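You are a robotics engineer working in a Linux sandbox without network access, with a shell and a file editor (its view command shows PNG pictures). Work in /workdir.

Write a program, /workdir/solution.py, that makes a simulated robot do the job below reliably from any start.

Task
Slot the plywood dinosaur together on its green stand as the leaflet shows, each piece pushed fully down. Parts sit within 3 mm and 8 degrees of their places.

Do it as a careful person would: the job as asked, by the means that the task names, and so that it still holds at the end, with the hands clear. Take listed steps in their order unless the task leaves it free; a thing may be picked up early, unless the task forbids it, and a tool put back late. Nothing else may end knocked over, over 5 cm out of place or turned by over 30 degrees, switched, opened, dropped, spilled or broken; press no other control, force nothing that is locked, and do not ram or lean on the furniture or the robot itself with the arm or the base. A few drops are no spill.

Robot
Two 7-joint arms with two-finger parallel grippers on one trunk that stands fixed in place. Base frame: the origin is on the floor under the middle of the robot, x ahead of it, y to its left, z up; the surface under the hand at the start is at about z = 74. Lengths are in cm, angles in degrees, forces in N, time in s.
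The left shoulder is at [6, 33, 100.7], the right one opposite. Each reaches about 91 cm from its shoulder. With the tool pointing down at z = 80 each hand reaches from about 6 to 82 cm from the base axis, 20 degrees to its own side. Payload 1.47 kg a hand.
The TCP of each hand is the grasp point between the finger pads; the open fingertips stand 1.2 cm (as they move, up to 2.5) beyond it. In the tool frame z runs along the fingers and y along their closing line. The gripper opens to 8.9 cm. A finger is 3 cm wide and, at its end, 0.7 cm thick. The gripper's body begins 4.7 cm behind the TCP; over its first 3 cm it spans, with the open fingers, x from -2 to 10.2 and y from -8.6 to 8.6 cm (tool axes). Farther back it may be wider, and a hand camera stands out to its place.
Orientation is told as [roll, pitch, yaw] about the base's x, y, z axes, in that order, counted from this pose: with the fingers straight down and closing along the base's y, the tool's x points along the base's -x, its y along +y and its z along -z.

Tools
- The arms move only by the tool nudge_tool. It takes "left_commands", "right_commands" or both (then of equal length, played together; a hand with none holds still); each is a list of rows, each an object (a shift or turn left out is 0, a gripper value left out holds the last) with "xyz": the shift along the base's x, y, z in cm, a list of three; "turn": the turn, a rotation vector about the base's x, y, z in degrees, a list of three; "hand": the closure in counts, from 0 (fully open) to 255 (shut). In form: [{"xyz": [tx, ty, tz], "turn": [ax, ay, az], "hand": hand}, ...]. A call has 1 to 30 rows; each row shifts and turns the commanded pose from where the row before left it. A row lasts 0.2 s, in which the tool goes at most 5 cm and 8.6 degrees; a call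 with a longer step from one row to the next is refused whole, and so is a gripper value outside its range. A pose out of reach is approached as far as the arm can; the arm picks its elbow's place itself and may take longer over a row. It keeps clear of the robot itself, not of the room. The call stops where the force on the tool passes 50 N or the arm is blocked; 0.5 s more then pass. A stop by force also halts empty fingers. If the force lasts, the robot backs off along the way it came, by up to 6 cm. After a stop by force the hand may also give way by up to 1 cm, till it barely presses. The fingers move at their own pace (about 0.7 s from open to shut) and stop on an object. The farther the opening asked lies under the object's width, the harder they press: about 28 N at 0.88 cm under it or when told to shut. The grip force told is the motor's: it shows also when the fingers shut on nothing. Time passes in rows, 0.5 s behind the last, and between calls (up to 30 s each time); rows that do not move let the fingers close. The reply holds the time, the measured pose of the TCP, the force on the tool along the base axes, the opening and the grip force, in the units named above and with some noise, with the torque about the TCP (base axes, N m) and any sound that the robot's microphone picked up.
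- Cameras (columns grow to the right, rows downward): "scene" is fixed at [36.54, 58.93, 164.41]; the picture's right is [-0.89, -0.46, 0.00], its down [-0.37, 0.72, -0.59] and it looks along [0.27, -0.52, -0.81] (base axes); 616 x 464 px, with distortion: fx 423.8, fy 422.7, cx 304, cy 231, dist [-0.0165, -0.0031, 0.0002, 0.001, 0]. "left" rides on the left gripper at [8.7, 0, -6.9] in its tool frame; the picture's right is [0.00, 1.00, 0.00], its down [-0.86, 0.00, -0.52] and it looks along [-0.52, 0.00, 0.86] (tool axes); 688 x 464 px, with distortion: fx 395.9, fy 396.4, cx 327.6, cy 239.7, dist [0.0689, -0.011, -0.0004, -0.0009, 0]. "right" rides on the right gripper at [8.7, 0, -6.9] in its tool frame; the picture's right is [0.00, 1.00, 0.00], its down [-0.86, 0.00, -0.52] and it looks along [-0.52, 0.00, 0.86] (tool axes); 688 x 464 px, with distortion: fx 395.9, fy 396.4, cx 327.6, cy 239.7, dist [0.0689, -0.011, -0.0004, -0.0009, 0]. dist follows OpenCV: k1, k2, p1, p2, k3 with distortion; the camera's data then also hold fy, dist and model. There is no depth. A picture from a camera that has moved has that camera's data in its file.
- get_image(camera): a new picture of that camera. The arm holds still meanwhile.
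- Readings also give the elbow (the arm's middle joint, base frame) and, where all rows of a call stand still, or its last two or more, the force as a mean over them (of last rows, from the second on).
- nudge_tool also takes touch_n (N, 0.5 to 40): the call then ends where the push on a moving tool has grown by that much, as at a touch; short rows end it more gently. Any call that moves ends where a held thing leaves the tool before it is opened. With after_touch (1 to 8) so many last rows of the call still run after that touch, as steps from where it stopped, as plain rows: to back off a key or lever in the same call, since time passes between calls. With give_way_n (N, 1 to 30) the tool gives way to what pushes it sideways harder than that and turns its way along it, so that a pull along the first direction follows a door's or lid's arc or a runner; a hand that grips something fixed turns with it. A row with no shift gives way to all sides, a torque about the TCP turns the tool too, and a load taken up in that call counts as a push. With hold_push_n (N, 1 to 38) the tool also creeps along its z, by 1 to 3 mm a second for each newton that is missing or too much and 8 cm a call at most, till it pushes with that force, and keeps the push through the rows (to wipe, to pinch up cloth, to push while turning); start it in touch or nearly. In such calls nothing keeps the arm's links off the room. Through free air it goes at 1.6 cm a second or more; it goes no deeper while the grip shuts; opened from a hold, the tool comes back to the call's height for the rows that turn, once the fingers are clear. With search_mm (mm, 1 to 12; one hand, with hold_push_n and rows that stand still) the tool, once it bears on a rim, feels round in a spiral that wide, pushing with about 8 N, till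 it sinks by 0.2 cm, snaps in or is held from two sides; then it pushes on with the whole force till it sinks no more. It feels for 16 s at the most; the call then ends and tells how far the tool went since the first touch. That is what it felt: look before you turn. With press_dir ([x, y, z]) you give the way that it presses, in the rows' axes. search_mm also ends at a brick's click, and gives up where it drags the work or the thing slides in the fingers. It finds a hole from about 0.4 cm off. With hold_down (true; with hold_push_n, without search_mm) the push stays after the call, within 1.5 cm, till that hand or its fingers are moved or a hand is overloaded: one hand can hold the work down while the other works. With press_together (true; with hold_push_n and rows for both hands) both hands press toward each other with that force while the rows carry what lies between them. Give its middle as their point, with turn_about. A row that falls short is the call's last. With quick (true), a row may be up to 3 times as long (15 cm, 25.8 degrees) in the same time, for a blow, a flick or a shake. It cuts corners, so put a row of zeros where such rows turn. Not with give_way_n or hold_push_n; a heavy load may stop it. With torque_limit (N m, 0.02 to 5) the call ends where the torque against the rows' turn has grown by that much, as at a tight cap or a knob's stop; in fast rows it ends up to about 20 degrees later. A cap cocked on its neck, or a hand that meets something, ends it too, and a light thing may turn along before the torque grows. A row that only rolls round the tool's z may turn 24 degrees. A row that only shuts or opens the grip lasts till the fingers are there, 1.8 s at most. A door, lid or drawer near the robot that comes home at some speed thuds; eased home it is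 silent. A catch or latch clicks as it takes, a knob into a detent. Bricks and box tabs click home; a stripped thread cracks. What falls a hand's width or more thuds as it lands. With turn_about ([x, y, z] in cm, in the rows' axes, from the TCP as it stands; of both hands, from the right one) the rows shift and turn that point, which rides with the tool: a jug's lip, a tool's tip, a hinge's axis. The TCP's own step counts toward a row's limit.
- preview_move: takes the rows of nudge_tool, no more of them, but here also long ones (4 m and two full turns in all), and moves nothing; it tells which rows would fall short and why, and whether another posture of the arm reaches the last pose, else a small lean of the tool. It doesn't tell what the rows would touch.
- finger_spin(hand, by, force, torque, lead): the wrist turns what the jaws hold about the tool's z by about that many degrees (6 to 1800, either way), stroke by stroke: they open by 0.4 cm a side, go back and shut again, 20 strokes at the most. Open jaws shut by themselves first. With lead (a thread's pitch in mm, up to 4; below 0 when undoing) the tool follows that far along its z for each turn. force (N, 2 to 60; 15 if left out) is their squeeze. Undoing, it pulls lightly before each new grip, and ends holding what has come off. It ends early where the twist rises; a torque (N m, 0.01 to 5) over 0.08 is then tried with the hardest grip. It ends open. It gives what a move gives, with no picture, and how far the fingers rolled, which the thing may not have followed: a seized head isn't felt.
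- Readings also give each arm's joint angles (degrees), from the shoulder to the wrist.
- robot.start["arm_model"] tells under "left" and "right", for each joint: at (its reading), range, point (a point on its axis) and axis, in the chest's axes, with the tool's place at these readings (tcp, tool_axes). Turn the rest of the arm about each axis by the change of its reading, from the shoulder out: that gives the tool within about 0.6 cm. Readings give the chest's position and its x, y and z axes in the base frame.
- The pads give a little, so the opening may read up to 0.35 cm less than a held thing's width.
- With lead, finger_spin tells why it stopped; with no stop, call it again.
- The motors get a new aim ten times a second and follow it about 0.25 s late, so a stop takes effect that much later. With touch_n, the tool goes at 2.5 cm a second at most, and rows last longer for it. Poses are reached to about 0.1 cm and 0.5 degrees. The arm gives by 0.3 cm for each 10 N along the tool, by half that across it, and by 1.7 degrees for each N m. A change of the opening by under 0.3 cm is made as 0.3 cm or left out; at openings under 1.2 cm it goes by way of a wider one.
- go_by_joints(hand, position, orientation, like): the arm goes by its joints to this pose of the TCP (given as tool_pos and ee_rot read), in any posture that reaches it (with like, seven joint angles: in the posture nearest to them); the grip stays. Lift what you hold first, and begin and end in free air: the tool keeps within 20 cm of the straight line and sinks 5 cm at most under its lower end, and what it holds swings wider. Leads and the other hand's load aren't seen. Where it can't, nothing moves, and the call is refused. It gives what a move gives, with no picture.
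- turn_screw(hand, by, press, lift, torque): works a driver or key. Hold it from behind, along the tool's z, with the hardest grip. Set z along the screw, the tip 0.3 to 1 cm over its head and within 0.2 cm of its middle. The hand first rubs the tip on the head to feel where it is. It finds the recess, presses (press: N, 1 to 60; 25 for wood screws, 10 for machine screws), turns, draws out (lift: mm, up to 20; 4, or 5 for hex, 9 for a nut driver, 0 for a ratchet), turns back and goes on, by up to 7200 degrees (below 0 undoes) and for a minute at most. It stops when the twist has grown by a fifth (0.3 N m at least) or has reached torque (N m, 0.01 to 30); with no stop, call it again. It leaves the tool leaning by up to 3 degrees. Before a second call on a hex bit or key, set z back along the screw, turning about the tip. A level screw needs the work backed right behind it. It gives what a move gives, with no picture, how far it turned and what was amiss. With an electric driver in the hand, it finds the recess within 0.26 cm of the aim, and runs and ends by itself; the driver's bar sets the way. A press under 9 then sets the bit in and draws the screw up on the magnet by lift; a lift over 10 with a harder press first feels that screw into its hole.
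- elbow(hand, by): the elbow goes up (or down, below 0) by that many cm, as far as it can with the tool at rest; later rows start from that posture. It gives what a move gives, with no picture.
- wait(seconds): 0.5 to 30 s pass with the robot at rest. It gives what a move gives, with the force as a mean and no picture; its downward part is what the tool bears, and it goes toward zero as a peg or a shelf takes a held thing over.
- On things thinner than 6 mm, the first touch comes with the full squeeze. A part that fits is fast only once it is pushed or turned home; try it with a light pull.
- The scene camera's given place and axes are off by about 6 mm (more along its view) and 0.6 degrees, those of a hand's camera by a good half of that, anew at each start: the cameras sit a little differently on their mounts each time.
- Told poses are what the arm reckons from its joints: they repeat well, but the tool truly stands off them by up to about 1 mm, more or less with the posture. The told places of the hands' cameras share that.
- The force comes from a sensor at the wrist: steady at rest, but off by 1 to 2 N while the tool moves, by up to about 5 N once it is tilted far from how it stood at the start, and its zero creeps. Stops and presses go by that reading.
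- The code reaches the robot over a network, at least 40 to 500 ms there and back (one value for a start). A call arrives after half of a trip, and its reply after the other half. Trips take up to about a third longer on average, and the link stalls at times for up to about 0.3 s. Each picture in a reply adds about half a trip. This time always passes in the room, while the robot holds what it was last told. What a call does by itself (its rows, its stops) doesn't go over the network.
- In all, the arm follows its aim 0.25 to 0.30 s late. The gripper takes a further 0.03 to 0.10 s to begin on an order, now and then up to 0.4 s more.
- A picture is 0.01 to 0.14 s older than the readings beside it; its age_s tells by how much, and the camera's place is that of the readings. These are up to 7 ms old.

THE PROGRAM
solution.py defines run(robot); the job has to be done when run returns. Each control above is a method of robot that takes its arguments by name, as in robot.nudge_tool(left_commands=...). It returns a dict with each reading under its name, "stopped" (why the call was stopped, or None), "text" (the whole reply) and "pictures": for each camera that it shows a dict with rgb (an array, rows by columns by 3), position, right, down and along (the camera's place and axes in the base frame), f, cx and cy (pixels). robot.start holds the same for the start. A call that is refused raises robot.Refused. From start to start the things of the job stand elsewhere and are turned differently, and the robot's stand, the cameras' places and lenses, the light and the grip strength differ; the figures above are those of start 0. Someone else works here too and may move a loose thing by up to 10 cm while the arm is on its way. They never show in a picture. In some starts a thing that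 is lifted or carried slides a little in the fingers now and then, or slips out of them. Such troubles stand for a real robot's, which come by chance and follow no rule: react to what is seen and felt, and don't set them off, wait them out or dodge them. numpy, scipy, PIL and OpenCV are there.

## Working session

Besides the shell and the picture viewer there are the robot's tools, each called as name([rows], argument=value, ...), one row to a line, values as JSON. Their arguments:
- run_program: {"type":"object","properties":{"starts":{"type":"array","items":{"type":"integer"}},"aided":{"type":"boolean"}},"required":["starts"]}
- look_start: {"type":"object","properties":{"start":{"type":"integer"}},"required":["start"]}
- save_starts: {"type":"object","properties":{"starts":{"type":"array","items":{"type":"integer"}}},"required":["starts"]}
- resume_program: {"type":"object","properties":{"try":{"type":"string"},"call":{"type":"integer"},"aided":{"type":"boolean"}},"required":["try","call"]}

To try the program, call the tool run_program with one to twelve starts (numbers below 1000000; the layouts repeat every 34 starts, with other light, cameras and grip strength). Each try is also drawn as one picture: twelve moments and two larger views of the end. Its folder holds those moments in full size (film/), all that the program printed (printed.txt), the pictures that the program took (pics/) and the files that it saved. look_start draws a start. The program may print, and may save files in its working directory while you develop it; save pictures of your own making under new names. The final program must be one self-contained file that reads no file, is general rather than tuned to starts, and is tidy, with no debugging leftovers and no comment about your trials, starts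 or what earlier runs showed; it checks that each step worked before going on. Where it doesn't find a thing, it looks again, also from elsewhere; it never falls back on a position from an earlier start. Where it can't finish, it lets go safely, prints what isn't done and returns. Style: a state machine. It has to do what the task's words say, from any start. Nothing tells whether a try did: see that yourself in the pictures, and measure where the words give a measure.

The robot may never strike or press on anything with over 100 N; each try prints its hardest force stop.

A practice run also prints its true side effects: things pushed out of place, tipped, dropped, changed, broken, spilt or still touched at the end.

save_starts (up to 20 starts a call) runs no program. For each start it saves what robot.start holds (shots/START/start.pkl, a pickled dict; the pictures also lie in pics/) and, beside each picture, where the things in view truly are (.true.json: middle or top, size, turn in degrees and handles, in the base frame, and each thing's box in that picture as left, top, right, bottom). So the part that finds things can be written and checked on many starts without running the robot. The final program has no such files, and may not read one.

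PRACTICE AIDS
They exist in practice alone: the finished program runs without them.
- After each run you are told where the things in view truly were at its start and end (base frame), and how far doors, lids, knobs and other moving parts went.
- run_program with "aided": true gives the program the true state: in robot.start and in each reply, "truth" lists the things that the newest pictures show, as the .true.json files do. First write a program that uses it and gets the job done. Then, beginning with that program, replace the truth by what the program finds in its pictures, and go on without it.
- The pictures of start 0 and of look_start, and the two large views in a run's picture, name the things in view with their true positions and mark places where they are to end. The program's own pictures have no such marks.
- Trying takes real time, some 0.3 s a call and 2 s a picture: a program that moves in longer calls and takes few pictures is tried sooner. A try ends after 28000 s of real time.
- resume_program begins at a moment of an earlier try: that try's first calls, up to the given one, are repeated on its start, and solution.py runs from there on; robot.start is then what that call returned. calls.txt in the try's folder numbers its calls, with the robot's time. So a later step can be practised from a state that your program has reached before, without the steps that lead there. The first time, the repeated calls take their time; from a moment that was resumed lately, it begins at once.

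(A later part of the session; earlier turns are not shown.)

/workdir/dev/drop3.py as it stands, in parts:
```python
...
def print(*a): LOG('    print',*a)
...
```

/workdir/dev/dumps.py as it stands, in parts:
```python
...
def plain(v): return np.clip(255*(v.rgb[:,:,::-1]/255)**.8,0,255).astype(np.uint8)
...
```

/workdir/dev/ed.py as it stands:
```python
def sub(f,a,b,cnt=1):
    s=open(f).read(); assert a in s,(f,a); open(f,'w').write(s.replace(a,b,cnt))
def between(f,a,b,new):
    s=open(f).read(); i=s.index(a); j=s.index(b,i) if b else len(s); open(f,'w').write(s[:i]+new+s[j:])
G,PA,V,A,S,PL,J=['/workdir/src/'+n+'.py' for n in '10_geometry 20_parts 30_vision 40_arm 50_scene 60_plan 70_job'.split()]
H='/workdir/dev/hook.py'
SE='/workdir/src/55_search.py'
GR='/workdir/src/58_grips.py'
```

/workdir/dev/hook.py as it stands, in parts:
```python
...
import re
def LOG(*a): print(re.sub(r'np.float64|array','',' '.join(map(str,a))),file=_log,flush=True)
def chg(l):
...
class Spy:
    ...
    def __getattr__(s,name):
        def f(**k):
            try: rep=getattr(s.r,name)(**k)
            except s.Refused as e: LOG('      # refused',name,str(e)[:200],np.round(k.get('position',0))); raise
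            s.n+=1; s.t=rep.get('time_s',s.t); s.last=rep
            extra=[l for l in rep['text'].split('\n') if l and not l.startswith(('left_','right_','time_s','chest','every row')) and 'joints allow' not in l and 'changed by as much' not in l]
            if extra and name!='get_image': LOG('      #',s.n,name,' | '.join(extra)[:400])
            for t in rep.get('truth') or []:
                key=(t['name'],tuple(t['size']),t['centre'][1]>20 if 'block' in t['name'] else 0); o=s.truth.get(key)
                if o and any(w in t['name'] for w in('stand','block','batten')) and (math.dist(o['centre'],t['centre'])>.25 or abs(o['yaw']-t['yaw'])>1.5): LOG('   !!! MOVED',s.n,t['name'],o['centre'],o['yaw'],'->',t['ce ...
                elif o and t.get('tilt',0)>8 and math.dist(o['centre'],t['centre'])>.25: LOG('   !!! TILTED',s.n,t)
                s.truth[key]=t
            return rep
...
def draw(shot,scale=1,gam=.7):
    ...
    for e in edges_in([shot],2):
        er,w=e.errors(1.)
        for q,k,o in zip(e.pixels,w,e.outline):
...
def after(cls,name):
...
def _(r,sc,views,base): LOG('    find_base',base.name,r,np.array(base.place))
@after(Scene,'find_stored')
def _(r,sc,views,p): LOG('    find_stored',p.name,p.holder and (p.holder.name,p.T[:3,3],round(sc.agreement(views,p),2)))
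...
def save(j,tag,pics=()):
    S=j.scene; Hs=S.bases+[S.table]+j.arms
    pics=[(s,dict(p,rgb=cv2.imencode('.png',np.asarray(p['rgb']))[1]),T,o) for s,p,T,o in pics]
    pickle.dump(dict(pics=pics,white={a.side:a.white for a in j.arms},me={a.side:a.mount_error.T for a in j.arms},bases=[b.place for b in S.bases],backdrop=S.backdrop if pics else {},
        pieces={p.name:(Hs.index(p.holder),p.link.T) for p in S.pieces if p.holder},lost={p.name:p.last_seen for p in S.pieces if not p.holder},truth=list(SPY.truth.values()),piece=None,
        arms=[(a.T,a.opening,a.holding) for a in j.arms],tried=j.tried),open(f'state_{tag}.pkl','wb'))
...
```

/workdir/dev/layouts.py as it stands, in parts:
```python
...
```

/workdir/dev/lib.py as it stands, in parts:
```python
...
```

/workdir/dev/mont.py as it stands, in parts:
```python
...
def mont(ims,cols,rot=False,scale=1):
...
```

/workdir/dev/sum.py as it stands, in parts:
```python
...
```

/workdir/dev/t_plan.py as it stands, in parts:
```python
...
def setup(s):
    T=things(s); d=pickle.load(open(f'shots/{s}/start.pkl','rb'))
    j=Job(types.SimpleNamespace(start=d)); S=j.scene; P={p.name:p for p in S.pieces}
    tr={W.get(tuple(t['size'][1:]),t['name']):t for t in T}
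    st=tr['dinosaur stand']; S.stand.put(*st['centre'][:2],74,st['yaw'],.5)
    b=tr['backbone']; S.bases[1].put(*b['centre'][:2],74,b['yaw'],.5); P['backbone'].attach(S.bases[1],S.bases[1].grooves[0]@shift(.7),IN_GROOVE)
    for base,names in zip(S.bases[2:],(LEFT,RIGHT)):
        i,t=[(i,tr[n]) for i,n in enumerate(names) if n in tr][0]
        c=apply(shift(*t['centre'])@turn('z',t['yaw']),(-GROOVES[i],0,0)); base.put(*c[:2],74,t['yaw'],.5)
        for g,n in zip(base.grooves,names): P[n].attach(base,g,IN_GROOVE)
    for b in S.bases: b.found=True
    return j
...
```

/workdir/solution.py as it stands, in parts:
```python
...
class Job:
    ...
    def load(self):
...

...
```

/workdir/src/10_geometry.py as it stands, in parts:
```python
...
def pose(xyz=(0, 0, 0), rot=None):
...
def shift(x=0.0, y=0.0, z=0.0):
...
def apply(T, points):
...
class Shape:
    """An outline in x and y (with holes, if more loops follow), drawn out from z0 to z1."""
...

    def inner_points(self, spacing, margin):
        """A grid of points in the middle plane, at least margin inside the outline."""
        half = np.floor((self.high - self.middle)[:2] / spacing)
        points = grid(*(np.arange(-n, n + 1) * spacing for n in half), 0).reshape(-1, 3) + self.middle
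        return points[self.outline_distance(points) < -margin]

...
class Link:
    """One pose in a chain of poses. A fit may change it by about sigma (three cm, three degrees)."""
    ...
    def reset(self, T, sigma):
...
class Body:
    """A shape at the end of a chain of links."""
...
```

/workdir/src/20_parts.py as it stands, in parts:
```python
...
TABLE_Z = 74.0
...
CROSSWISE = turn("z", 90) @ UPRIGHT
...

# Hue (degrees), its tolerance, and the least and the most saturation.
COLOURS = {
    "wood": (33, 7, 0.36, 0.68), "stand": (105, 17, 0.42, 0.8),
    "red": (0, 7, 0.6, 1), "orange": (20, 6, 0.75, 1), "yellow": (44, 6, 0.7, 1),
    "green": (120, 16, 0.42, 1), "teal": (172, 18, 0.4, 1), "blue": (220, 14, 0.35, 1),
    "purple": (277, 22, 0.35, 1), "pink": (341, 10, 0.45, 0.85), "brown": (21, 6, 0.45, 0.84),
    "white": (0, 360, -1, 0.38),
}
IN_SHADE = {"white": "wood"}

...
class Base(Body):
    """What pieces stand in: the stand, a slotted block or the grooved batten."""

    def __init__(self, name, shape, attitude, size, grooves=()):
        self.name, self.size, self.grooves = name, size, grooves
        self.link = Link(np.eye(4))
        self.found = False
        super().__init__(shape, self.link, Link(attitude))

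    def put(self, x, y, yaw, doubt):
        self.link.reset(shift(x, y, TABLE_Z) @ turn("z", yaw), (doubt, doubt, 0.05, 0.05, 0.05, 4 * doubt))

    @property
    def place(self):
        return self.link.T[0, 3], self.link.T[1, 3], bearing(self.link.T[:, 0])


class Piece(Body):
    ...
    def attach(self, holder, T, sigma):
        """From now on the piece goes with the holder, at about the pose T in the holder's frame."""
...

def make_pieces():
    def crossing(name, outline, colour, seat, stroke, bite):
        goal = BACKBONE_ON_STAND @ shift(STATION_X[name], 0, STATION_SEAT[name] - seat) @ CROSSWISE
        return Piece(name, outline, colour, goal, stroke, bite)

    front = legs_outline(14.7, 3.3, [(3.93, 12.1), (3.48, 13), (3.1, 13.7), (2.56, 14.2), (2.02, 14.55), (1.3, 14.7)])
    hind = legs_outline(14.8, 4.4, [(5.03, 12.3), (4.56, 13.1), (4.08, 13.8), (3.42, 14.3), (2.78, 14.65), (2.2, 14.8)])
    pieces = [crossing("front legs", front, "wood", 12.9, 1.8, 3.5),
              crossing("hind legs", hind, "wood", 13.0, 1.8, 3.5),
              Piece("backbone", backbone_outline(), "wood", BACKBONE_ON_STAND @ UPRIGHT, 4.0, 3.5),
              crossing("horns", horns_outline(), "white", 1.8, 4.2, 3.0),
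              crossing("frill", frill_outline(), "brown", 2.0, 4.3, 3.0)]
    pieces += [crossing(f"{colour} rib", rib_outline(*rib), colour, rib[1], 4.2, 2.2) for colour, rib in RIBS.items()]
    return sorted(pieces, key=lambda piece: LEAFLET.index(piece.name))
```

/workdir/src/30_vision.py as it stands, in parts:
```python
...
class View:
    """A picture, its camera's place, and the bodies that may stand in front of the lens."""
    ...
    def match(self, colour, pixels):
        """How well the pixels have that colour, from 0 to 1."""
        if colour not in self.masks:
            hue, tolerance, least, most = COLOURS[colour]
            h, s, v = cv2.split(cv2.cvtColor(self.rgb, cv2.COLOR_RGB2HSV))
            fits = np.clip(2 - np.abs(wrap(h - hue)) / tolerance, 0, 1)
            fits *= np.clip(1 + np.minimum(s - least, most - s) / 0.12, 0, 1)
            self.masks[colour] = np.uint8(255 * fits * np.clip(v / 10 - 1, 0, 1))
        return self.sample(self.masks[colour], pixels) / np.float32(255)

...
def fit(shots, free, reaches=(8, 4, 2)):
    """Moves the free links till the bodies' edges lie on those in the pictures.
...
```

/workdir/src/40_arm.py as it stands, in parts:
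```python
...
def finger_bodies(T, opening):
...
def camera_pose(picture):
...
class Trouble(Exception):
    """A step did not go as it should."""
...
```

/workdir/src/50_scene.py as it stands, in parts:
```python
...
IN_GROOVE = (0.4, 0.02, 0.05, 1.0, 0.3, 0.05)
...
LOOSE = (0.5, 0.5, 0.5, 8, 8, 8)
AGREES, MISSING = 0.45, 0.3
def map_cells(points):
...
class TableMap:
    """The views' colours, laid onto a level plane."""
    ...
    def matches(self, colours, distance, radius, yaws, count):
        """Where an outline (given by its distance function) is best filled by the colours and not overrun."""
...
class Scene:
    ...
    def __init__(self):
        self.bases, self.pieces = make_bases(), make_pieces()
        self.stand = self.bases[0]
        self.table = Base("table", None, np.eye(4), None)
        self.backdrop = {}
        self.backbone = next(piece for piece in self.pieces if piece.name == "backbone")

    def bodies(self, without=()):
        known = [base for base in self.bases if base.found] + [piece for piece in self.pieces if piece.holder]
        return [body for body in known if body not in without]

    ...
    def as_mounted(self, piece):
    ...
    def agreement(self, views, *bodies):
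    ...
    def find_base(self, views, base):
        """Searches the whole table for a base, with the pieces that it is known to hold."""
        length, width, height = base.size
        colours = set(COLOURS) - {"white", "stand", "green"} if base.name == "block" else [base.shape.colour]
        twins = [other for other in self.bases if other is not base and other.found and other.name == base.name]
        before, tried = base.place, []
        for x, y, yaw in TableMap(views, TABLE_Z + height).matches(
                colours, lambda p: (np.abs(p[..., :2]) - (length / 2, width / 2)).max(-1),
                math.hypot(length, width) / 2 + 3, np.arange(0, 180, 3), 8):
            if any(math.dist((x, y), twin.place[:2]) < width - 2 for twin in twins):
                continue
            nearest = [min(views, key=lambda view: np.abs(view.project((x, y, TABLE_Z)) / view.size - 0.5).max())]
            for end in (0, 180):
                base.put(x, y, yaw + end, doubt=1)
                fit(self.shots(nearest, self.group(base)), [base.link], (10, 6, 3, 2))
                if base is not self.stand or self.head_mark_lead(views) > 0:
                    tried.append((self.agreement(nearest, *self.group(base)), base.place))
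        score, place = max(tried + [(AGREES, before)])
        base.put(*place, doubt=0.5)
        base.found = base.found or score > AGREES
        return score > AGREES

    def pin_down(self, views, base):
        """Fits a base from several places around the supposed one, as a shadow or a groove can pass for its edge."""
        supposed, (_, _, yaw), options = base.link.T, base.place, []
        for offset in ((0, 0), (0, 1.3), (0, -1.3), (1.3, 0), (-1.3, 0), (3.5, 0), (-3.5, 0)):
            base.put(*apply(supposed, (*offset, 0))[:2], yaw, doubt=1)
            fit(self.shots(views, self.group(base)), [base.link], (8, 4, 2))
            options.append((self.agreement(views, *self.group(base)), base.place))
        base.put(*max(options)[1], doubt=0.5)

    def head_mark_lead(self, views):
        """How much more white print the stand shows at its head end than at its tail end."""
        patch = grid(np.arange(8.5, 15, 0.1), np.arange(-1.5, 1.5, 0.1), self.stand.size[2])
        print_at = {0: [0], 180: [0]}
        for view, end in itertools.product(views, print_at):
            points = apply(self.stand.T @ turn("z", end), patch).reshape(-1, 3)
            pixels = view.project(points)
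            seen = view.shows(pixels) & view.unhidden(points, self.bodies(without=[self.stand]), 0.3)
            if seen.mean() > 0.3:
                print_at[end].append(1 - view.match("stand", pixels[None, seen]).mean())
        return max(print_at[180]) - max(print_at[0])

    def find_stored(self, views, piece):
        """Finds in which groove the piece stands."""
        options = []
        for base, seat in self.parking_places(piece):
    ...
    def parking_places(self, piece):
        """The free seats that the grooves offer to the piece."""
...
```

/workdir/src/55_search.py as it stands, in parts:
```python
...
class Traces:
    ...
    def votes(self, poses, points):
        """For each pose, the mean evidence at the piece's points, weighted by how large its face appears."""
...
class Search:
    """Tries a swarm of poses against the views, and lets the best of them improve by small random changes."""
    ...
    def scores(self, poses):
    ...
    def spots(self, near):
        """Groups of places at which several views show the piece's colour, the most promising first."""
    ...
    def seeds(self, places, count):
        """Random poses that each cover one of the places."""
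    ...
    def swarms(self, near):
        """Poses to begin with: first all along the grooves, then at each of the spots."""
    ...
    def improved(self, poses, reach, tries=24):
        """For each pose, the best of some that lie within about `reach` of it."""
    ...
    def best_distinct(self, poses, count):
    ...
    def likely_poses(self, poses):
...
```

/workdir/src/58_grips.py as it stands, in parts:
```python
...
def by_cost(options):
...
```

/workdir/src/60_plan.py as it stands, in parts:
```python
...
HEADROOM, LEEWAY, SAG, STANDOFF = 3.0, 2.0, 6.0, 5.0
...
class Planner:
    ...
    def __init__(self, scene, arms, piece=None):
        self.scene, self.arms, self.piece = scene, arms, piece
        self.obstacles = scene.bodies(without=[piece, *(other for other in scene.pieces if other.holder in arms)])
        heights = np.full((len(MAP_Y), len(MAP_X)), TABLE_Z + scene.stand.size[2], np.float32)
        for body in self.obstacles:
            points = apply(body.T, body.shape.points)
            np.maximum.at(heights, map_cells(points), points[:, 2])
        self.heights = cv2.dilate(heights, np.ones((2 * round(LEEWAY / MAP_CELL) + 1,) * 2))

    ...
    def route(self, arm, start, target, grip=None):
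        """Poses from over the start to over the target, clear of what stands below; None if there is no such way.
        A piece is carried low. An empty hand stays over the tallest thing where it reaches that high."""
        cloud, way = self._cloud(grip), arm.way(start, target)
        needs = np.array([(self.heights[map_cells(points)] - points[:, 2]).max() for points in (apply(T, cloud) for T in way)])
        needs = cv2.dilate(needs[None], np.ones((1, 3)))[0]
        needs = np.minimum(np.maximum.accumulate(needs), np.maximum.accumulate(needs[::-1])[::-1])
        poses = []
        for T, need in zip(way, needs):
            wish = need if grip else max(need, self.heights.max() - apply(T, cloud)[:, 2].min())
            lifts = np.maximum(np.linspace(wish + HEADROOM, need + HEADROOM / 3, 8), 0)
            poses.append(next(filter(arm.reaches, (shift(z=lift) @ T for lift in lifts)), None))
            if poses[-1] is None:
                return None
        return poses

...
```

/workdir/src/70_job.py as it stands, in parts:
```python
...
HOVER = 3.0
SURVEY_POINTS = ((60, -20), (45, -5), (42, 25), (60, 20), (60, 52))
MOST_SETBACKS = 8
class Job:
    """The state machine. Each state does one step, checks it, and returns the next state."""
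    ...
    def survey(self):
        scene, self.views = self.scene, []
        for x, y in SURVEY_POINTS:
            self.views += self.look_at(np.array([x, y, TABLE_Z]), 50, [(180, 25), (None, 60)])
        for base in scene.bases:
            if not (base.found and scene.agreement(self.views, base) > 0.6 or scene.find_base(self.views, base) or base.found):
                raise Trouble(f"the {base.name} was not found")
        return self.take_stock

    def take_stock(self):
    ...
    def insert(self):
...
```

```bash
cd /workdir && sed -i "s/^def LOG(\*a): print(re.sub(r'np.float64|array','',' '.join(map(str,a))),file=_log,flush=True)/def LOG(*a): _log.write(re.sub(r'np.float64|array','',' '.join(map(str,a)))+chr(10)); _log.flush()/" dev/hook.py && sed -i 's/\[:2\],74,/[:2],/' dev/t_plan.py && cat > build.sh <<'E'
#!/bin/bash
cd /workdir; cat src/*.py "$@" > solution.py
mkdir -p /tmp/smoke && cd /tmp/smoke && python3 - <<'P'
import runpy,pickle,ast,builtins,dis,types
g=runpy.run_path('/workdir/solution.py')
def walk(c):
    for i in dis.get_instructions(c):
        if i.opname in('LOAD_GLOBAL',) and i.argval not in g and not hasattr(builtins,i.argval) and i.argval not in('SPY','JOB','SHORT'): print('undefined',i.argval,c.co_name)
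    for k in c.co_consts:
        if isinstance(k,types.CodeType): walk(k)
walk(compile(open('/workdir/solution.py').read(),'s','exec'))
class R:
    start=pickle.load(open('/workdir/shots/0/start.pkl','rb'))
    class Refused(Exception): pass
    def nudge_tool(s,**k): raise SystemExit('smoke ok')
g['run'](R())
P
E
chmod +x build.sh; ./build.sh dev/hook.py dev/drop3.py
```

```text
smoke ok
```

run_program(starts=[13,14], aided=true)

```text
start 13: the program ran to its end; ended at 632 s after 312 calls; force stops 0; side effects: none; picture: runs/020_start13/film.png
truly, at the start (base frame, cm): dinosaur stand middle [55.2, 31.4, 75.3], turned -94.0 degrees; dinosaur backbone middle [39.4, 25.1, 78.8], turned -95.0 degrees; front legs piece middle [56.2, 62.8, 82.1], turned -88.0 degrees; hind legs piece middle [61.6, 0.1, 82.2], turned -80.0 degrees; dinosaur rib middle [56.5, 55.8, 79.6], turned -88.0 degrees; dinosaur rib middle [56.1, 66.3, 80.3], turned -88.0 degrees; dinosaur rib middle [62.8, -6.8, 80.7], turned -80.0 degrees; dinosaur rib middle [60.4, 7.0, 80.5], turned -80.0 degrees; dinosaur rib middle [56.4, 59.3, 80.0], turned -88.0 degrees; dinosaur rib middle [63.4, -10.3, 79.1], turned -80.0 degrees; dinosaur rib middle [55.8, 73.3, 78.6], turned -88.0 degrees; dinosaur rib middle [61.0, 3.5, 78.1], turned -80.0 degrees; neck frill middle [62.1, -3.4, 79.0], turned -80.0 degrees; horns piece middle [55.9, 69.8, 78.8], turned -88.0 degrees; grooved batten middle [39.4, 25.0, 75.1], turned -95.0 degrees; dinosaur leaflet middle [84.1, 21.7, 87.3], turned -95.0 degrees
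truly, at the end (base frame, cm): dinosaur stand middle [55.2, 31.4, 75.3], turned -94.0 degrees; dinosaur backbone middle [39.4, 25.1, 78.8], turned -95.0 degrees; front legs piece middle [55.6, 38.0, 82.1], turned -94.0 degrees; hind legs piece middle [72.1, 9.3, 77.3], turned -16.0 degrees; dinosaur rib middle [56.5, 55.8, 79.6], turned -88.0 degrees; dinosaur rib middle [56.1, 66.3, 80.3], turned -88.0 degrees; dinosaur rib middle [62.8, -6.8, 80.7], turned -80.0 degrees; dinosaur rib middle [60.3, 7.0, 80.5], turned -80.0 degrees; dinosaur rib middle [56.4, 59.3, 80.0], turned -88.0 degrees; dinosaur rib middle [63.4, -10.3, 79.1], turned -80.0 degrees; dinosaur rib middle [55.8, 73.3, 78.6], turned -88.0 degrees; dinosaur rib middle [61.0, 3.6, 78.1], turned -80.0 degrees; neck frill middle [62.1, -3.4, 79.0], turned -80.0 degrees; horns piece middle [55.9, 69.8, 78.8], turned -88.0 degrees; slotted parts block middle [56.2, 64.5, 75.1], turned -88.0 degrees

start 14: the program ran to its end; ended at 1032 s after 467 calls; force stops 0; side effects: none; picture: runs/020_start14/film.png
truly, at the start (base frame, cm): dinosaur stand middle [68.5, 15.6, 75.3], turned -89.0 degrees; dinosaur backbone middle [50.4, 14.1, 78.8], turned -73.0 degrees; front legs piece middle [70.8, 47.7, 82.1], turned -88.0 degrees; hind legs piece middle [74.6, -17.7, 82.2], turned -81.0 degrees; dinosaur rib middle [71.1, 40.7, 79.6], turned -88.0 degrees; dinosaur rib middle [70.7, 51.2, 80.3], turned -88.0 degrees; dinosaur rib middle [75.7, -24.6, 80.7], turned -81.0 degrees; dinosaur rib middle [73.5, -10.8, 80.5], turned -81.0 degrees; dinosaur rib middle [70.9, 44.2, 80.0], turned -88.0 degrees; dinosaur rib middle [76.2, -28.1, 79.1], turned -81.0 degrees; dinosaur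 rib middle [70.4, 58.2, 78.6], turned -88.0 degrees; dinosaur rib middle [74.1, -14.3, 78.1], turned -81.0 degrees; neck frill middle [75.1, -21.2, 79.0], turned -81.0 degrees; horns piece middle [70.5, 54.7, 78.8], turned -88.0 degrees; grooved batten middle [50.4, 13.9, 75.1], turned -73.0 degrees
truly, at the end (base frame, cm): dinosaur stand middle [68.5, 15.6, 75.3], turned -89.0 degrees; dinosaur backbone middle [50.4, 14.0, 78.8], turned -73.0 degrees; front legs piece middle [68.4, 22.1, 82.1], turned -89.0 degrees; hind legs piece middle [68.7, 8.2, 82.2], turned -89.0 degrees; dinosaur rib middle [71.1, 40.7, 79.6], turned -88.0 degrees; dinosaur rib middle [70.7, 51.2, 80.3], turned -88.0 degrees; dinosaur rib middle [73.5, -10.8, 80.5], turned -81.0 degrees; dinosaur rib middle [70.9, 44.2, 80.0], turned -88.0 degrees; dinosaur rib middle [70.4, 58.2, 78.6], turned -88.0 degrees; dinosaur rib middle [74.1, -14.3, 78.1], turned -81.0 degrees; neck frill middle [75.1, -21.2, 79.0], turned -81.0 degrees; horns piece middle [70.5, 54.7, 78.8], turned -88.0 degrees; slotted parts block middle [70.7, 49.4, 75.1], turned -88.0 degrees
```

```bash
cd /workdir && python3 dev/sum.py 020
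```

```text
== runs/020_start13
  15 take_stock | cpu 19.6
  78 carry | DROP hind legs
  78 carry | TROUBLE the piece slipped out of the left hand
  96 take_stock | cpu 15.9
  125 search | found hind legs table [72. 9. 78.] tilt 102 err 0.1
  125 search | cpu 16.1
  134 gather | TROUBLE the fingers met something beside the hind legs
  190 gather | TROUBLE the fingers met something beside the hind legs
  243 gather | TROUBLE the fingers met something beside the hind legs
  300 gather | TROUBLE the fingers met something beside the hind legs
  312 report | print Not mounted: hind legs, backbone, orange rib, red rib, teal rib, green rib, yellow rib, pink rib, purple rib, blue rib, horns, frill.
   end 312 report hind legs left stand
== runs/020_start14
  15 take_stock | cpu 19.7
  66 insert | INSERT front legs left stand [2.53 2.32 2.27 2.27 2.27 2.3 ]
  84 align | slid [ 0.37 -2.19 1.26]
  116 carry | DROP hind legs
  116 carry | TROUBLE the piece slipped out of the right hand
  167 search | found hind legs table [70. 10. 77.] tilt 90 err 0.1
  180 gather | took l w2.8 at [-4.4 7.4] dir [-0. -0. -1.] lean 1
  192 hand_over | took r w0.6 at [ 0.2 11.8] dir [ 0.3 -0.9 0. ] lean 52
  242 carry | DROP backbone
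  242 carry | TROUBLE the piece slipped out of the left hand
  295 search | TROUBLE the backbone was not found
  295 search | cpu 74.1
  350 search | TROUBLE the backbone was not found
  350 search | cpu 72.4
  403 search | TROUBLE the backbone was not found
  403 search | cpu 63.3
  425 take_stock | # refused go_by_joints it found no way there; nothing moved [ 68. 48. 104.]
  456 search | TROUBLE the backbone was not found
  456 search | cpu 52.9
  466 report | print Not mounted: backbone, orange rib, red rib, teal rib, green rib, yellow rib, pink rib, purple rib, blue rib, horns, frill.
   end 466 report backbone left stand cost
```

```bash
cd /workdir && sed -n '/^\[125 /,/^\[14[0-9] /p' runs/020_start13/log.txt | cut -c1-420; echo; sed -n '/^\[242 /,/^\[30[0-9] /p' runs/020_start14/log.txt | cut -c1-300
```

```text
[125 229s] choose
[125 229s] search
    search 19 0.97 [71.93  9.23 77.77] [71.9, 9.3, 77.7]
    search 4 0.95 [71.92  9.27 77.77] [71.9, 9.3, 77.7]
    NOTE found hind legs table [72.  9. 78.] tilt 102 err 0.1
    cpu 16.1
[134 271s] choose
[134 271s] gather
    refit_piece ['142_left'] [(0.95)] [-0.02  0.17  0.01 -0.26 -0.1   0.1 ]
  TROUBLE the fingers met something beside the hind legs
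      arms [(([  74.3 ,   10.58,   82.32, -130.67,   97.1 ,  -43.88]), [6.3, 42.9, 12.2, 94.0, -31.2, 13.2, -31.8], 4.0), (([ 54.02, -55.07, 110.03, 179.9 ,   0.31,  -0.16]), [-28.6, 11.0, 4.7, 81.5, -1.1, 87.6, -24.2], 8.88)]
    print Setback: the fingers met something beside the hind legs.
[145 299s] withdraw

[242 453s] carry
    NOTE DROP backbone
  TROUBLE the piece slipped out of the left hand
      arms [(([  53.87,   14.04,   92.11,  136.46, -106.81,   12.18]), [35.9, 7.9, -18.0, 117.3, 14.4, 50.6, -66.6], 0.0), (([ 54.04, -54.96, 110.03, 179.9 ,   0.16,   0.16]), [-23.4, 10.7, -1.3, 81.9, 0.2, 87.3, -24.8], 1.29)]
    print Setback: the piece slipped out of the left hand.
[245 457s] withdraw
[247 460s] survey
[262 483s] take_stock
    seen [0.86 0.76 0.95 0.87 0.71 0.95 0.95 0.84 0.88 0.72 0.93 0.83]
    mounts [([ 0.19,  0.03,  0.34, -0.25,  0.27,  0.46]), ([-0.27,  0.05,  0.51, -0.08, -0.2 ,  0.19])] [([ 68.53,  15.57, -88.54]), ([ 50.35,  13.91, -73.43]), ([ 74.93, -19.48, -81.16]), ([70.74, 49.49, 92.26])]
[295 544s] choose
[295 544s] search
    search 21 0.38 [51.77 12.89 76.86] [50.4, 14.0, 78.8]
    search 4 0.36 [52.11 14.19 79.35] [50.4, 14.0, 78.8]
  TROUBLE the backbone was not found
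      arms [(([ 49.32,  22.47, 100.89, 109.63, 142.73,   0.11]), [13.7, -6.0, 0.0, 116.6, 0.0, 69.3, 118.7], 8.85), (([ 54.01, -55.07, 109.97, 179.7 ,  -0.16,  -0.16]), [-21.4, 10.8, -3.6, 81.8, 0.4, 87.3, -25.0], 8.88)]
    print Setback: the backbone was not found.
    cpu 74.1
[304 590s] withdraw
```

```bash
cd /workdir && sed -n '140,146p' runs/020_start13/calls.txt | cut -c1-300; ls runs/020_start14/pics | grep -E "^(29|30)[0-9].*png"; python3 dev/mont.py view/a.png 3 0 0.7 runs/020_start13/ov_142_left.jpg $(ls runs/020_start14/pics/{29[6-9],30[0-4]}*.png 2>/dev/null)
```

```text
140 287.3 s nudge_tool
141 291.9 s nudge_tool
142 292.1 s get_image
143 293.2 s nudge_tool
144 294.2 s nudge_tool
145 298.9 s nudge_tool
146 300.4 s nudge_tool
291_right.png
295_left.png
297_left.png
300_left.png
302_left.png
304_left.png
306_left.png
308_left.png
```

View /workdir/view/a.png

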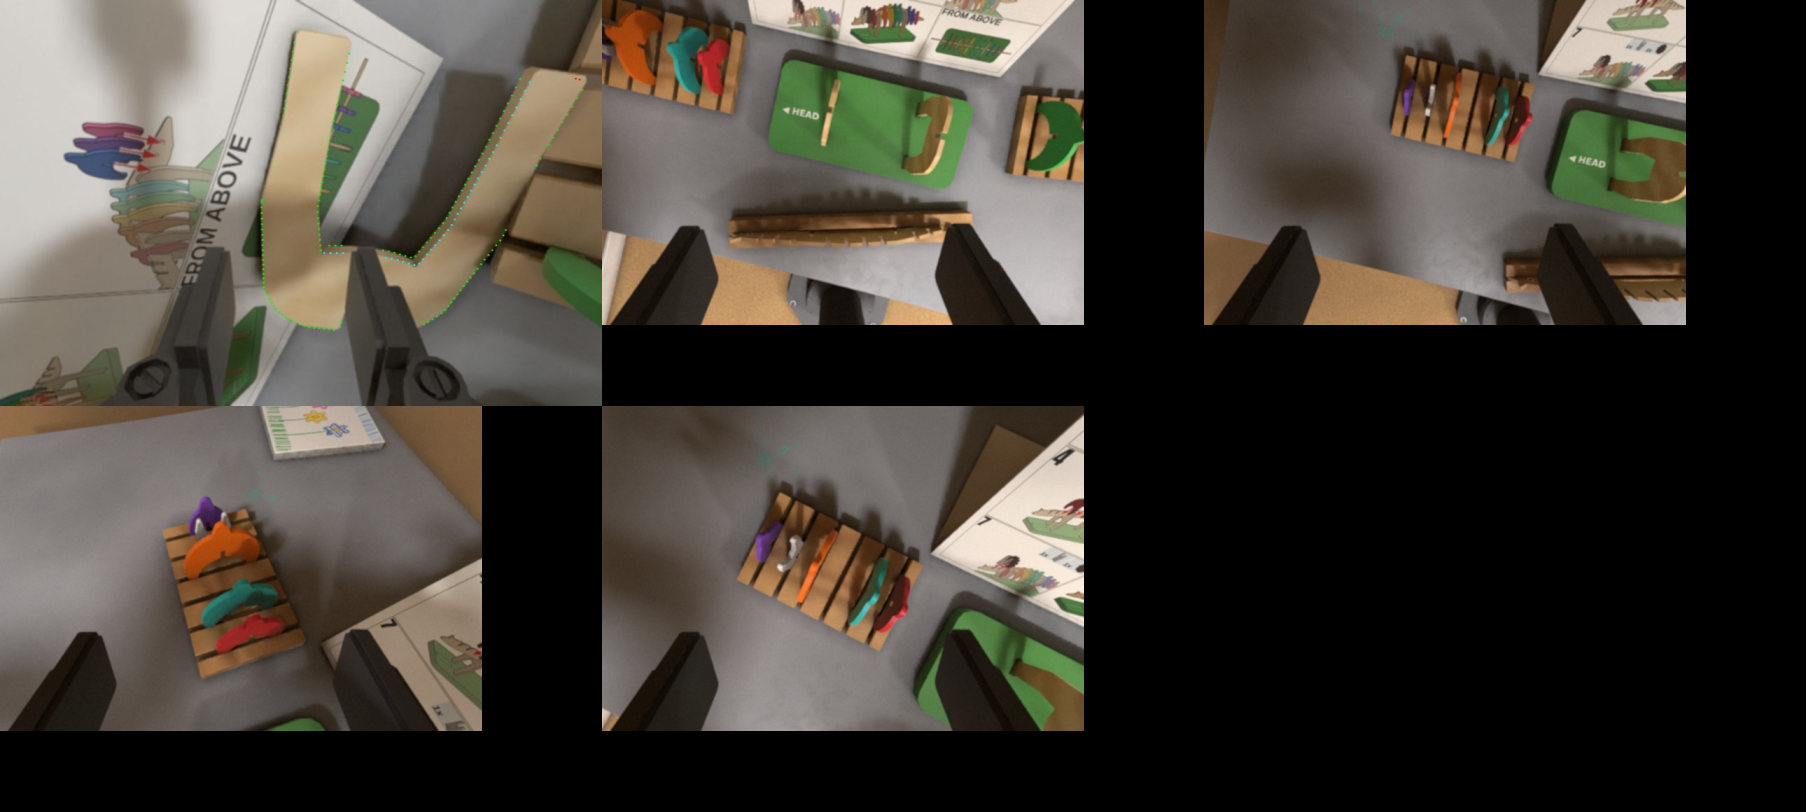

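```bash
cd /workdir && export OMP_NUM_THREADS=1 OPENBLAS_NUM_THREADS=1 && cat > dev/st.py <<'E'
from dumps import *
import types,time
st=pickle.load(open('/workdir/shots/0/start.pkl','rb'))
def state(f):
    d=pickle.load(open(f,'rb')); j=Job(types.SimpleNamespace(start=st)); S=j.scene; Hs=S.bases+[S.table]+j.arms
    for b,pl in zip(S.bases,d['bases']): b.put(*pl,.5); b.found=True
    if d.get('leaflet'): S.leaflet.put(*d['leaflet'],.5); S.leaflet.found=True
    for a,(T,o,h) in zip(j.arms,d['arms']): a.link.reset(T,(0,)*6); a.opening=o; a.holding=h
    for p in list(S.pieces):
        if p.name in d['pieces']: i,T=d['pieces'][p.name]; p.attach(Hs[i],T,IN_GROOVE)
        elif p.name in d['lost']: p.last_seen=d['lost'][p.name]
        else: S.pieces.remove(p)
    V=[]
    for side,p,T,op in d['pics']:
        p=dict(p,rgb=cv2.imdecode(p['rgb'],1))
        V.append(View(p,(Link(camera_pose(p),(.06,)*6),Link(d['me'][side])),d['white'][side],finger_bodies(T,op)))
    S.backdrop=d['backdrop']; j.tried=d['tried']
    return d,j,S,V
E
cat > dev/t3.py <<'E'
from st import *
d,j,S,V=state('runs/020_start14/state_0304_lost.pkl'); p=S.backbone; V=V[-4:]; c0=[50.4,14,78.8]
se=Search(S,V,p)
sw=next(se.swarms(c0)); c=np.array([apply(T,p.shape.middle) for T in sw]); I=np.argsort(np.linalg.norm(c-c0,axis=1))[:2]
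for i in I:
  print(c[i],se.scores(sw)[i],se.scores(sw).max(),[tr.votes(sw[i:i+1],se.points) for tr in se.traces])
  body=Body(p.shape,Link(sw[i],IN_GROOVE)); shots=[(v,[body],se.others) for v in V]; a0=agreement(shots); fit(shots,list(body.chain),(3,2)); print(a0,agreement(shots),[agreement([s]) for s in shots])
ims=[cv2.resize(plain(v),(450,300),interpolation=cv2.INTER_AREA) for v in V]+[cv2.resize(np.uint8(np.repeat(110+140*t.evidence[...,None],3,2)),(450,300)) for t in se.traces]
cv2.imwrite('view/a.png',mont(ims,4))
E
python3 dev/t3.py; python3 - <<'E'
import json,glob
for s in range(34):
    T={}
    for f in glob.glob(f'/workdir/shots/{s}/**/*.true.json',recursive=True):
        d=json.load(open(f)); d=d if isinstance(d,list) else d.get('things',d)
        for t in d: T[t['name']]=t
    l=T.get('dinosaur leaflet'); print(s,l and (l.get('centre'),l.get('yaw'),l['size']),[ (n,t['centre'][:2],t['size']) for n,t in T.items() if not any(w in n for w in('dino','piece','frill','batten','block'))])
E
```

```text
[50.351 13.912 78.808] 0.15916843712329865 0.21682102978229523 [array([0.021], dtype=float32), array([0.016], dtype=float32), array([0.108], dtype=float32), array([0.015], dtype=float32)]
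0.7579439252336448 0.85650623885918 [np.float64(0.898876404494382), np.float64(0.8663793103448276), np.float64(0.8673139158576052), np.float64(0.7166666666666667)]
[50.351 13.912 78.808] 0.19530285894870758 0.21682102978229523 [array([0.027], dtype=float32), array([0.01], dtype=float32), array([0.149], dtype=float32), array([0.01], dtype=float32)]
0.5994475138121547 0.6687170474516696 [np.float64(0.8761904761904762), np.float64(0.7559055118110236), np.float64(0.42718446601941745), np.float64(0.5854545454545454)]
0 None []
1 None []
2 None []
3 None []
4 None []
5 None []
6 None []
7 None []
8 None []
9 None []
10 None []
11 None []
12 None []
13 ([84.1, 21.7, 87.3], -95.0, [42.0, 19.3, 26.5]) []
14 None []
15 None []
16 None []
17 None []
18 None []
19 None []
20 None []
21 None []
22 None []
23 None []
24 None []
25 None []
26 None []
27 None []
28 None []
29 None []
30 None []
31 None []
32 None []
33 None []
```

View /workdir/view/a.png

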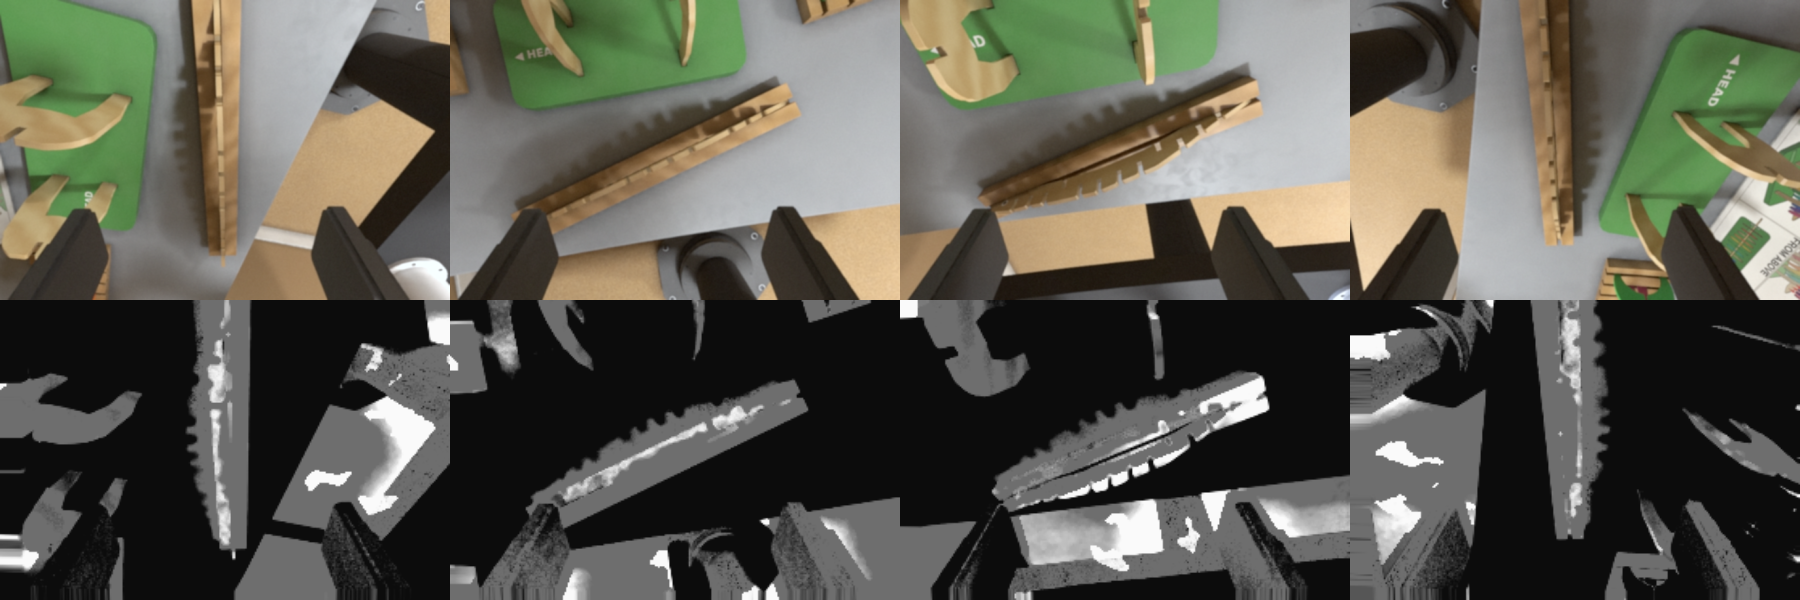

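```bash
cd /workdir && python3 - <<'E'
exec(open('dev/ed.py').read())
between(SE,'    def swarms(self','    def improved(','')
between(SE,'    def result(self',None,'''    def in_grooves(self):
        return np.array([base.link.T @ seat @ shift(aside) for base, seat in self.scene.parking_places(self.piece)
                         for aside in np.arange(-5, 5, 0.25)] + [self.scene.as_mounted(self.piece).T])

    def fitted(self, T, sigma):
        body = Body(self.piece.shape, Link(T, sigma))
        shots = [(view, [body], self.others) for view in self.views]
        fit(shots, list(body.chain), (8, 5, 3, 2))
        return agreement(shots) * min(1, self.scores(body.T[None])[0] / 0.1), body.T

    def result(self, near):
        """How well the edges of the likeliest pose agree with the pictures, and that pose."""
        options = [self.fitted(T, IN_GROOVE) for T in self.best_distinct(self.in_grooves(), round(self.piece.shape.radius))]
        for places in self.spots(near):
            if by_cost(options)[-1][0] > 0.85:
                break
            options += [self.fitted(T, LOOSE) for T in self.likely_poses(self.seeds(places, 30000))]
        return by_cost(options)[-1]
''')
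E
ls runs | sed 's/_.*//' | uniq -c | tr '\n' ' '; python3 - <<'E'
import glob,json,sys
sys.path.insert(0,'/workdir/dev')
from mont import *
ims=[];seen=set()
for d in sorted(glob.glob('/workdir/runs/0[12]*'))[::-1]:
    s=d.split('start')[1]
    if s in seen: continue
    for f in sorted(glob.glob(d+'/pics/0[0-2]*_left.json'))[1:]:
        p=json.load(open(f))
        if abs(p['position'][1]-20)<3 and p['position'][2]>118:
            ims.append(cv2.imread(f[:-5]+'.png')); seen.add(s); cv2.putText(ims[-1],s,(10,450),0,1.5,(0,0,255),3); break
print(len(ims)); cv2.imwrite('/workdir/view/a.png',mont(ims,5,0,.5))
E
```

```text
      1 002       1 004       1 005       1 006       1 007       1 008       2 009       1 010       1 011       1 012       6 013       1 014       4 015       8 016       6 017       2 018       2 019       2 020 15
```

View /workdir/view/a.png

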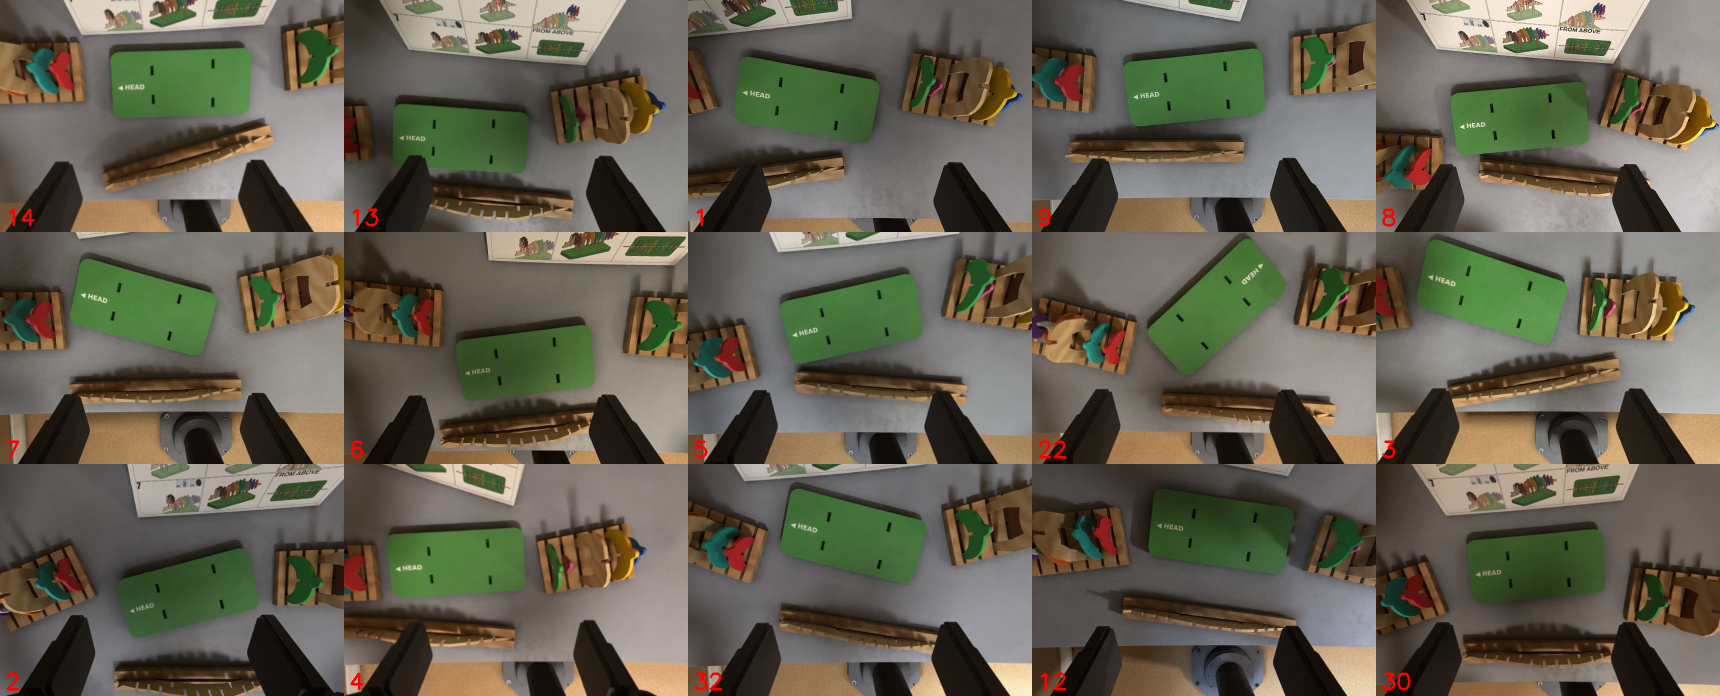

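```bash
cd /workdir && python3 - <<'E'
exec(open('dev/ed.py').read())
between(PA,'# Hue (degrees)','IN_SHADE','''# Hue (degrees), its tolerance, and the least and the most saturation.
COLOURS = {
    "wood": (33, 7, 0.36, 0.68), "stand": (105, 17, 0.42, 0.8), "paper": (0, 360, -1, 0.25),
    "red": (0, 7, 0.6, 1), "orange": (20, 6, 0.75, 1), "yellow": (44, 6, 0.7, 1),
    "green": (120, 16, 0.42, 1), "teal": (172, 18, 0.4, 1), "blue": (220, 14, 0.35, 1),
    "purple": (277, 22, 0.35, 1), "pink": (341, 10, 0.45, 0.85), "brown": (21, 6, 0.45, 0.84),
    "white": (0, 360, -1, 0.38),
}
''')
sub(V,'''            self.masks[colour] = np.uint8(255 * fits * np.clip(v / 10 - 1, 0, 1))
''','''            darkest = 1.25 * np.median(v) if colour == "paper" else 10
            self.masks[colour] = np.uint8(255 * fits * np.clip((v - darkest) / 10, 0, 1))
''')
sub(PA,'''    """What pieces stand in: the stand, a slotted block or the grooved batten."""

    def __init__(self, name, shape, attitude, size, grooves=()):''','''    """What stands flat on the table: the stand, a slotted block, the grooved batten or the leaflet."""

    def __init__(self, name, shape, attitude, size=None, grooves=()):''')
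sub(PA,'''def make_pieces():''','''def make_leaflet():
    return Base("leaflet", Shape([[(-9.65, 0), (9.65, 0), (0, 26.5)]], -21, 21, "paper", 0.6), CROSSWISE)


def make_pieces():''')
sub(S,'''        self.table = Base("table", None, np.eye(4), None)
''','''        self.table, self.leaflet = Base("table", None, np.eye(4)), make_leaflet()
''')
sub(S,'''        known = [base for base in self.bases if base.found] + [piece for piece in self.pieces if piece.holder]
''','''        known = [base for base in (*self.bases, self.leaflet) if base.found]
        known += [piece for piece in self.pieces if piece.holder]
''')
sub(S,'{"white", "stand", "green"}','{"white", "paper", "stand", "green"}')
sub(S,'''        base.put(*max(options)[1], doubt=0.5)
''','''        base.put(*max(options)[1], doubt=0.5)
        return max(options)

    def find_leaflet(self, views):
        """Finds the leaflet by the lower edge of its bright front."""
        def front(points):
            depth = self.leaflet.shape.high[0] - points[..., 1]
            return np.maximum(np.abs(points[..., 0]) - self.leaflet.shape.high[2], -depth) * (depth < 5)

        tried = [(AGREES, self.leaflet.place)]
        for place in TableMap(views, TABLE_Z, self.bodies(without=[self.leaflet])).matches(
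                ["paper"], front, 27, np.arange(0, 180, 2), 3):
            self.leaflet.put(*place, doubt=1)
            tried.append(self.pin_down(views, self.leaflet))
        self.leaflet.put(*max(tried)[1], doubt=0.5)
        self.leaflet.found |= max(tried)[0] > AGREES
''')
sub(G,'''    def inner_points(self''','''    def wall_points(self, spacing):
        """The outline at both faces, and in layers between them."""
        rim = self.points[self.normals_a[:, 2] > 0]
        depth = self.high[2] - self.low[2]
        return np.vstack([rim - (0, 0, z) for z in np.linspace(0, depth, 2 + int(depth / spacing))])

    def inner_points(self''')
sub(PL,'''        for body in self.obstacles:
            points = apply(body.T, body.shape.points)
            np.maximum.at(heights, map_cells(points), points[:, 2])
''','''        self.tallest = heights.max()
        for body in self.obstacles:
            points = apply(body.T, body.shape.wall_points(LEEWAY))
            np.maximum.at(heights, map_cells(points), points[:, 2])
            if body is not scene.leaflet:
                self.tallest = max(self.tallest, points[:, 2].max())
''')
sub(PL,'self.heights.max()','self.tallest',5)
sub(PL,'stays over the tallest thing','stays over the tallest piece')
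sub(J,'(60, 20), (60, 52))','(60, 20), (80, 20), (60, 52))')
sub(J,'''                raise Trouble(f"the {base.name} was not found")
''','''                raise Trouble(f"the {base.name} was not found")
        scene.find_leaflet(self.views)
''')
sub(H,"@after(Scene,'find_stored')","""@after(Scene,'find_leaflet')
def _(r,sc,views):
    LOG('    find_leaflet',sc.leaflet.found or 'NOTE no leaflet',np.array(sc.leaflet.place),round(sc.agreement(views,sc.leaflet),2))
    cv2.imwrite(f'ov_leaflet.jpg',draw(sc.shots([views[-2]],[sc.leaflet])[0],1.25))
@after(Scene,'find_stored')""")
sub(H,"pieces={p.name:(Hs","leaflet=S.leaflet.found and S.leaflet.place,pieces={p.name:(Hs")
E
./build.sh dev/hook.py dev/drop3.py
```

```text
smoke ok
```

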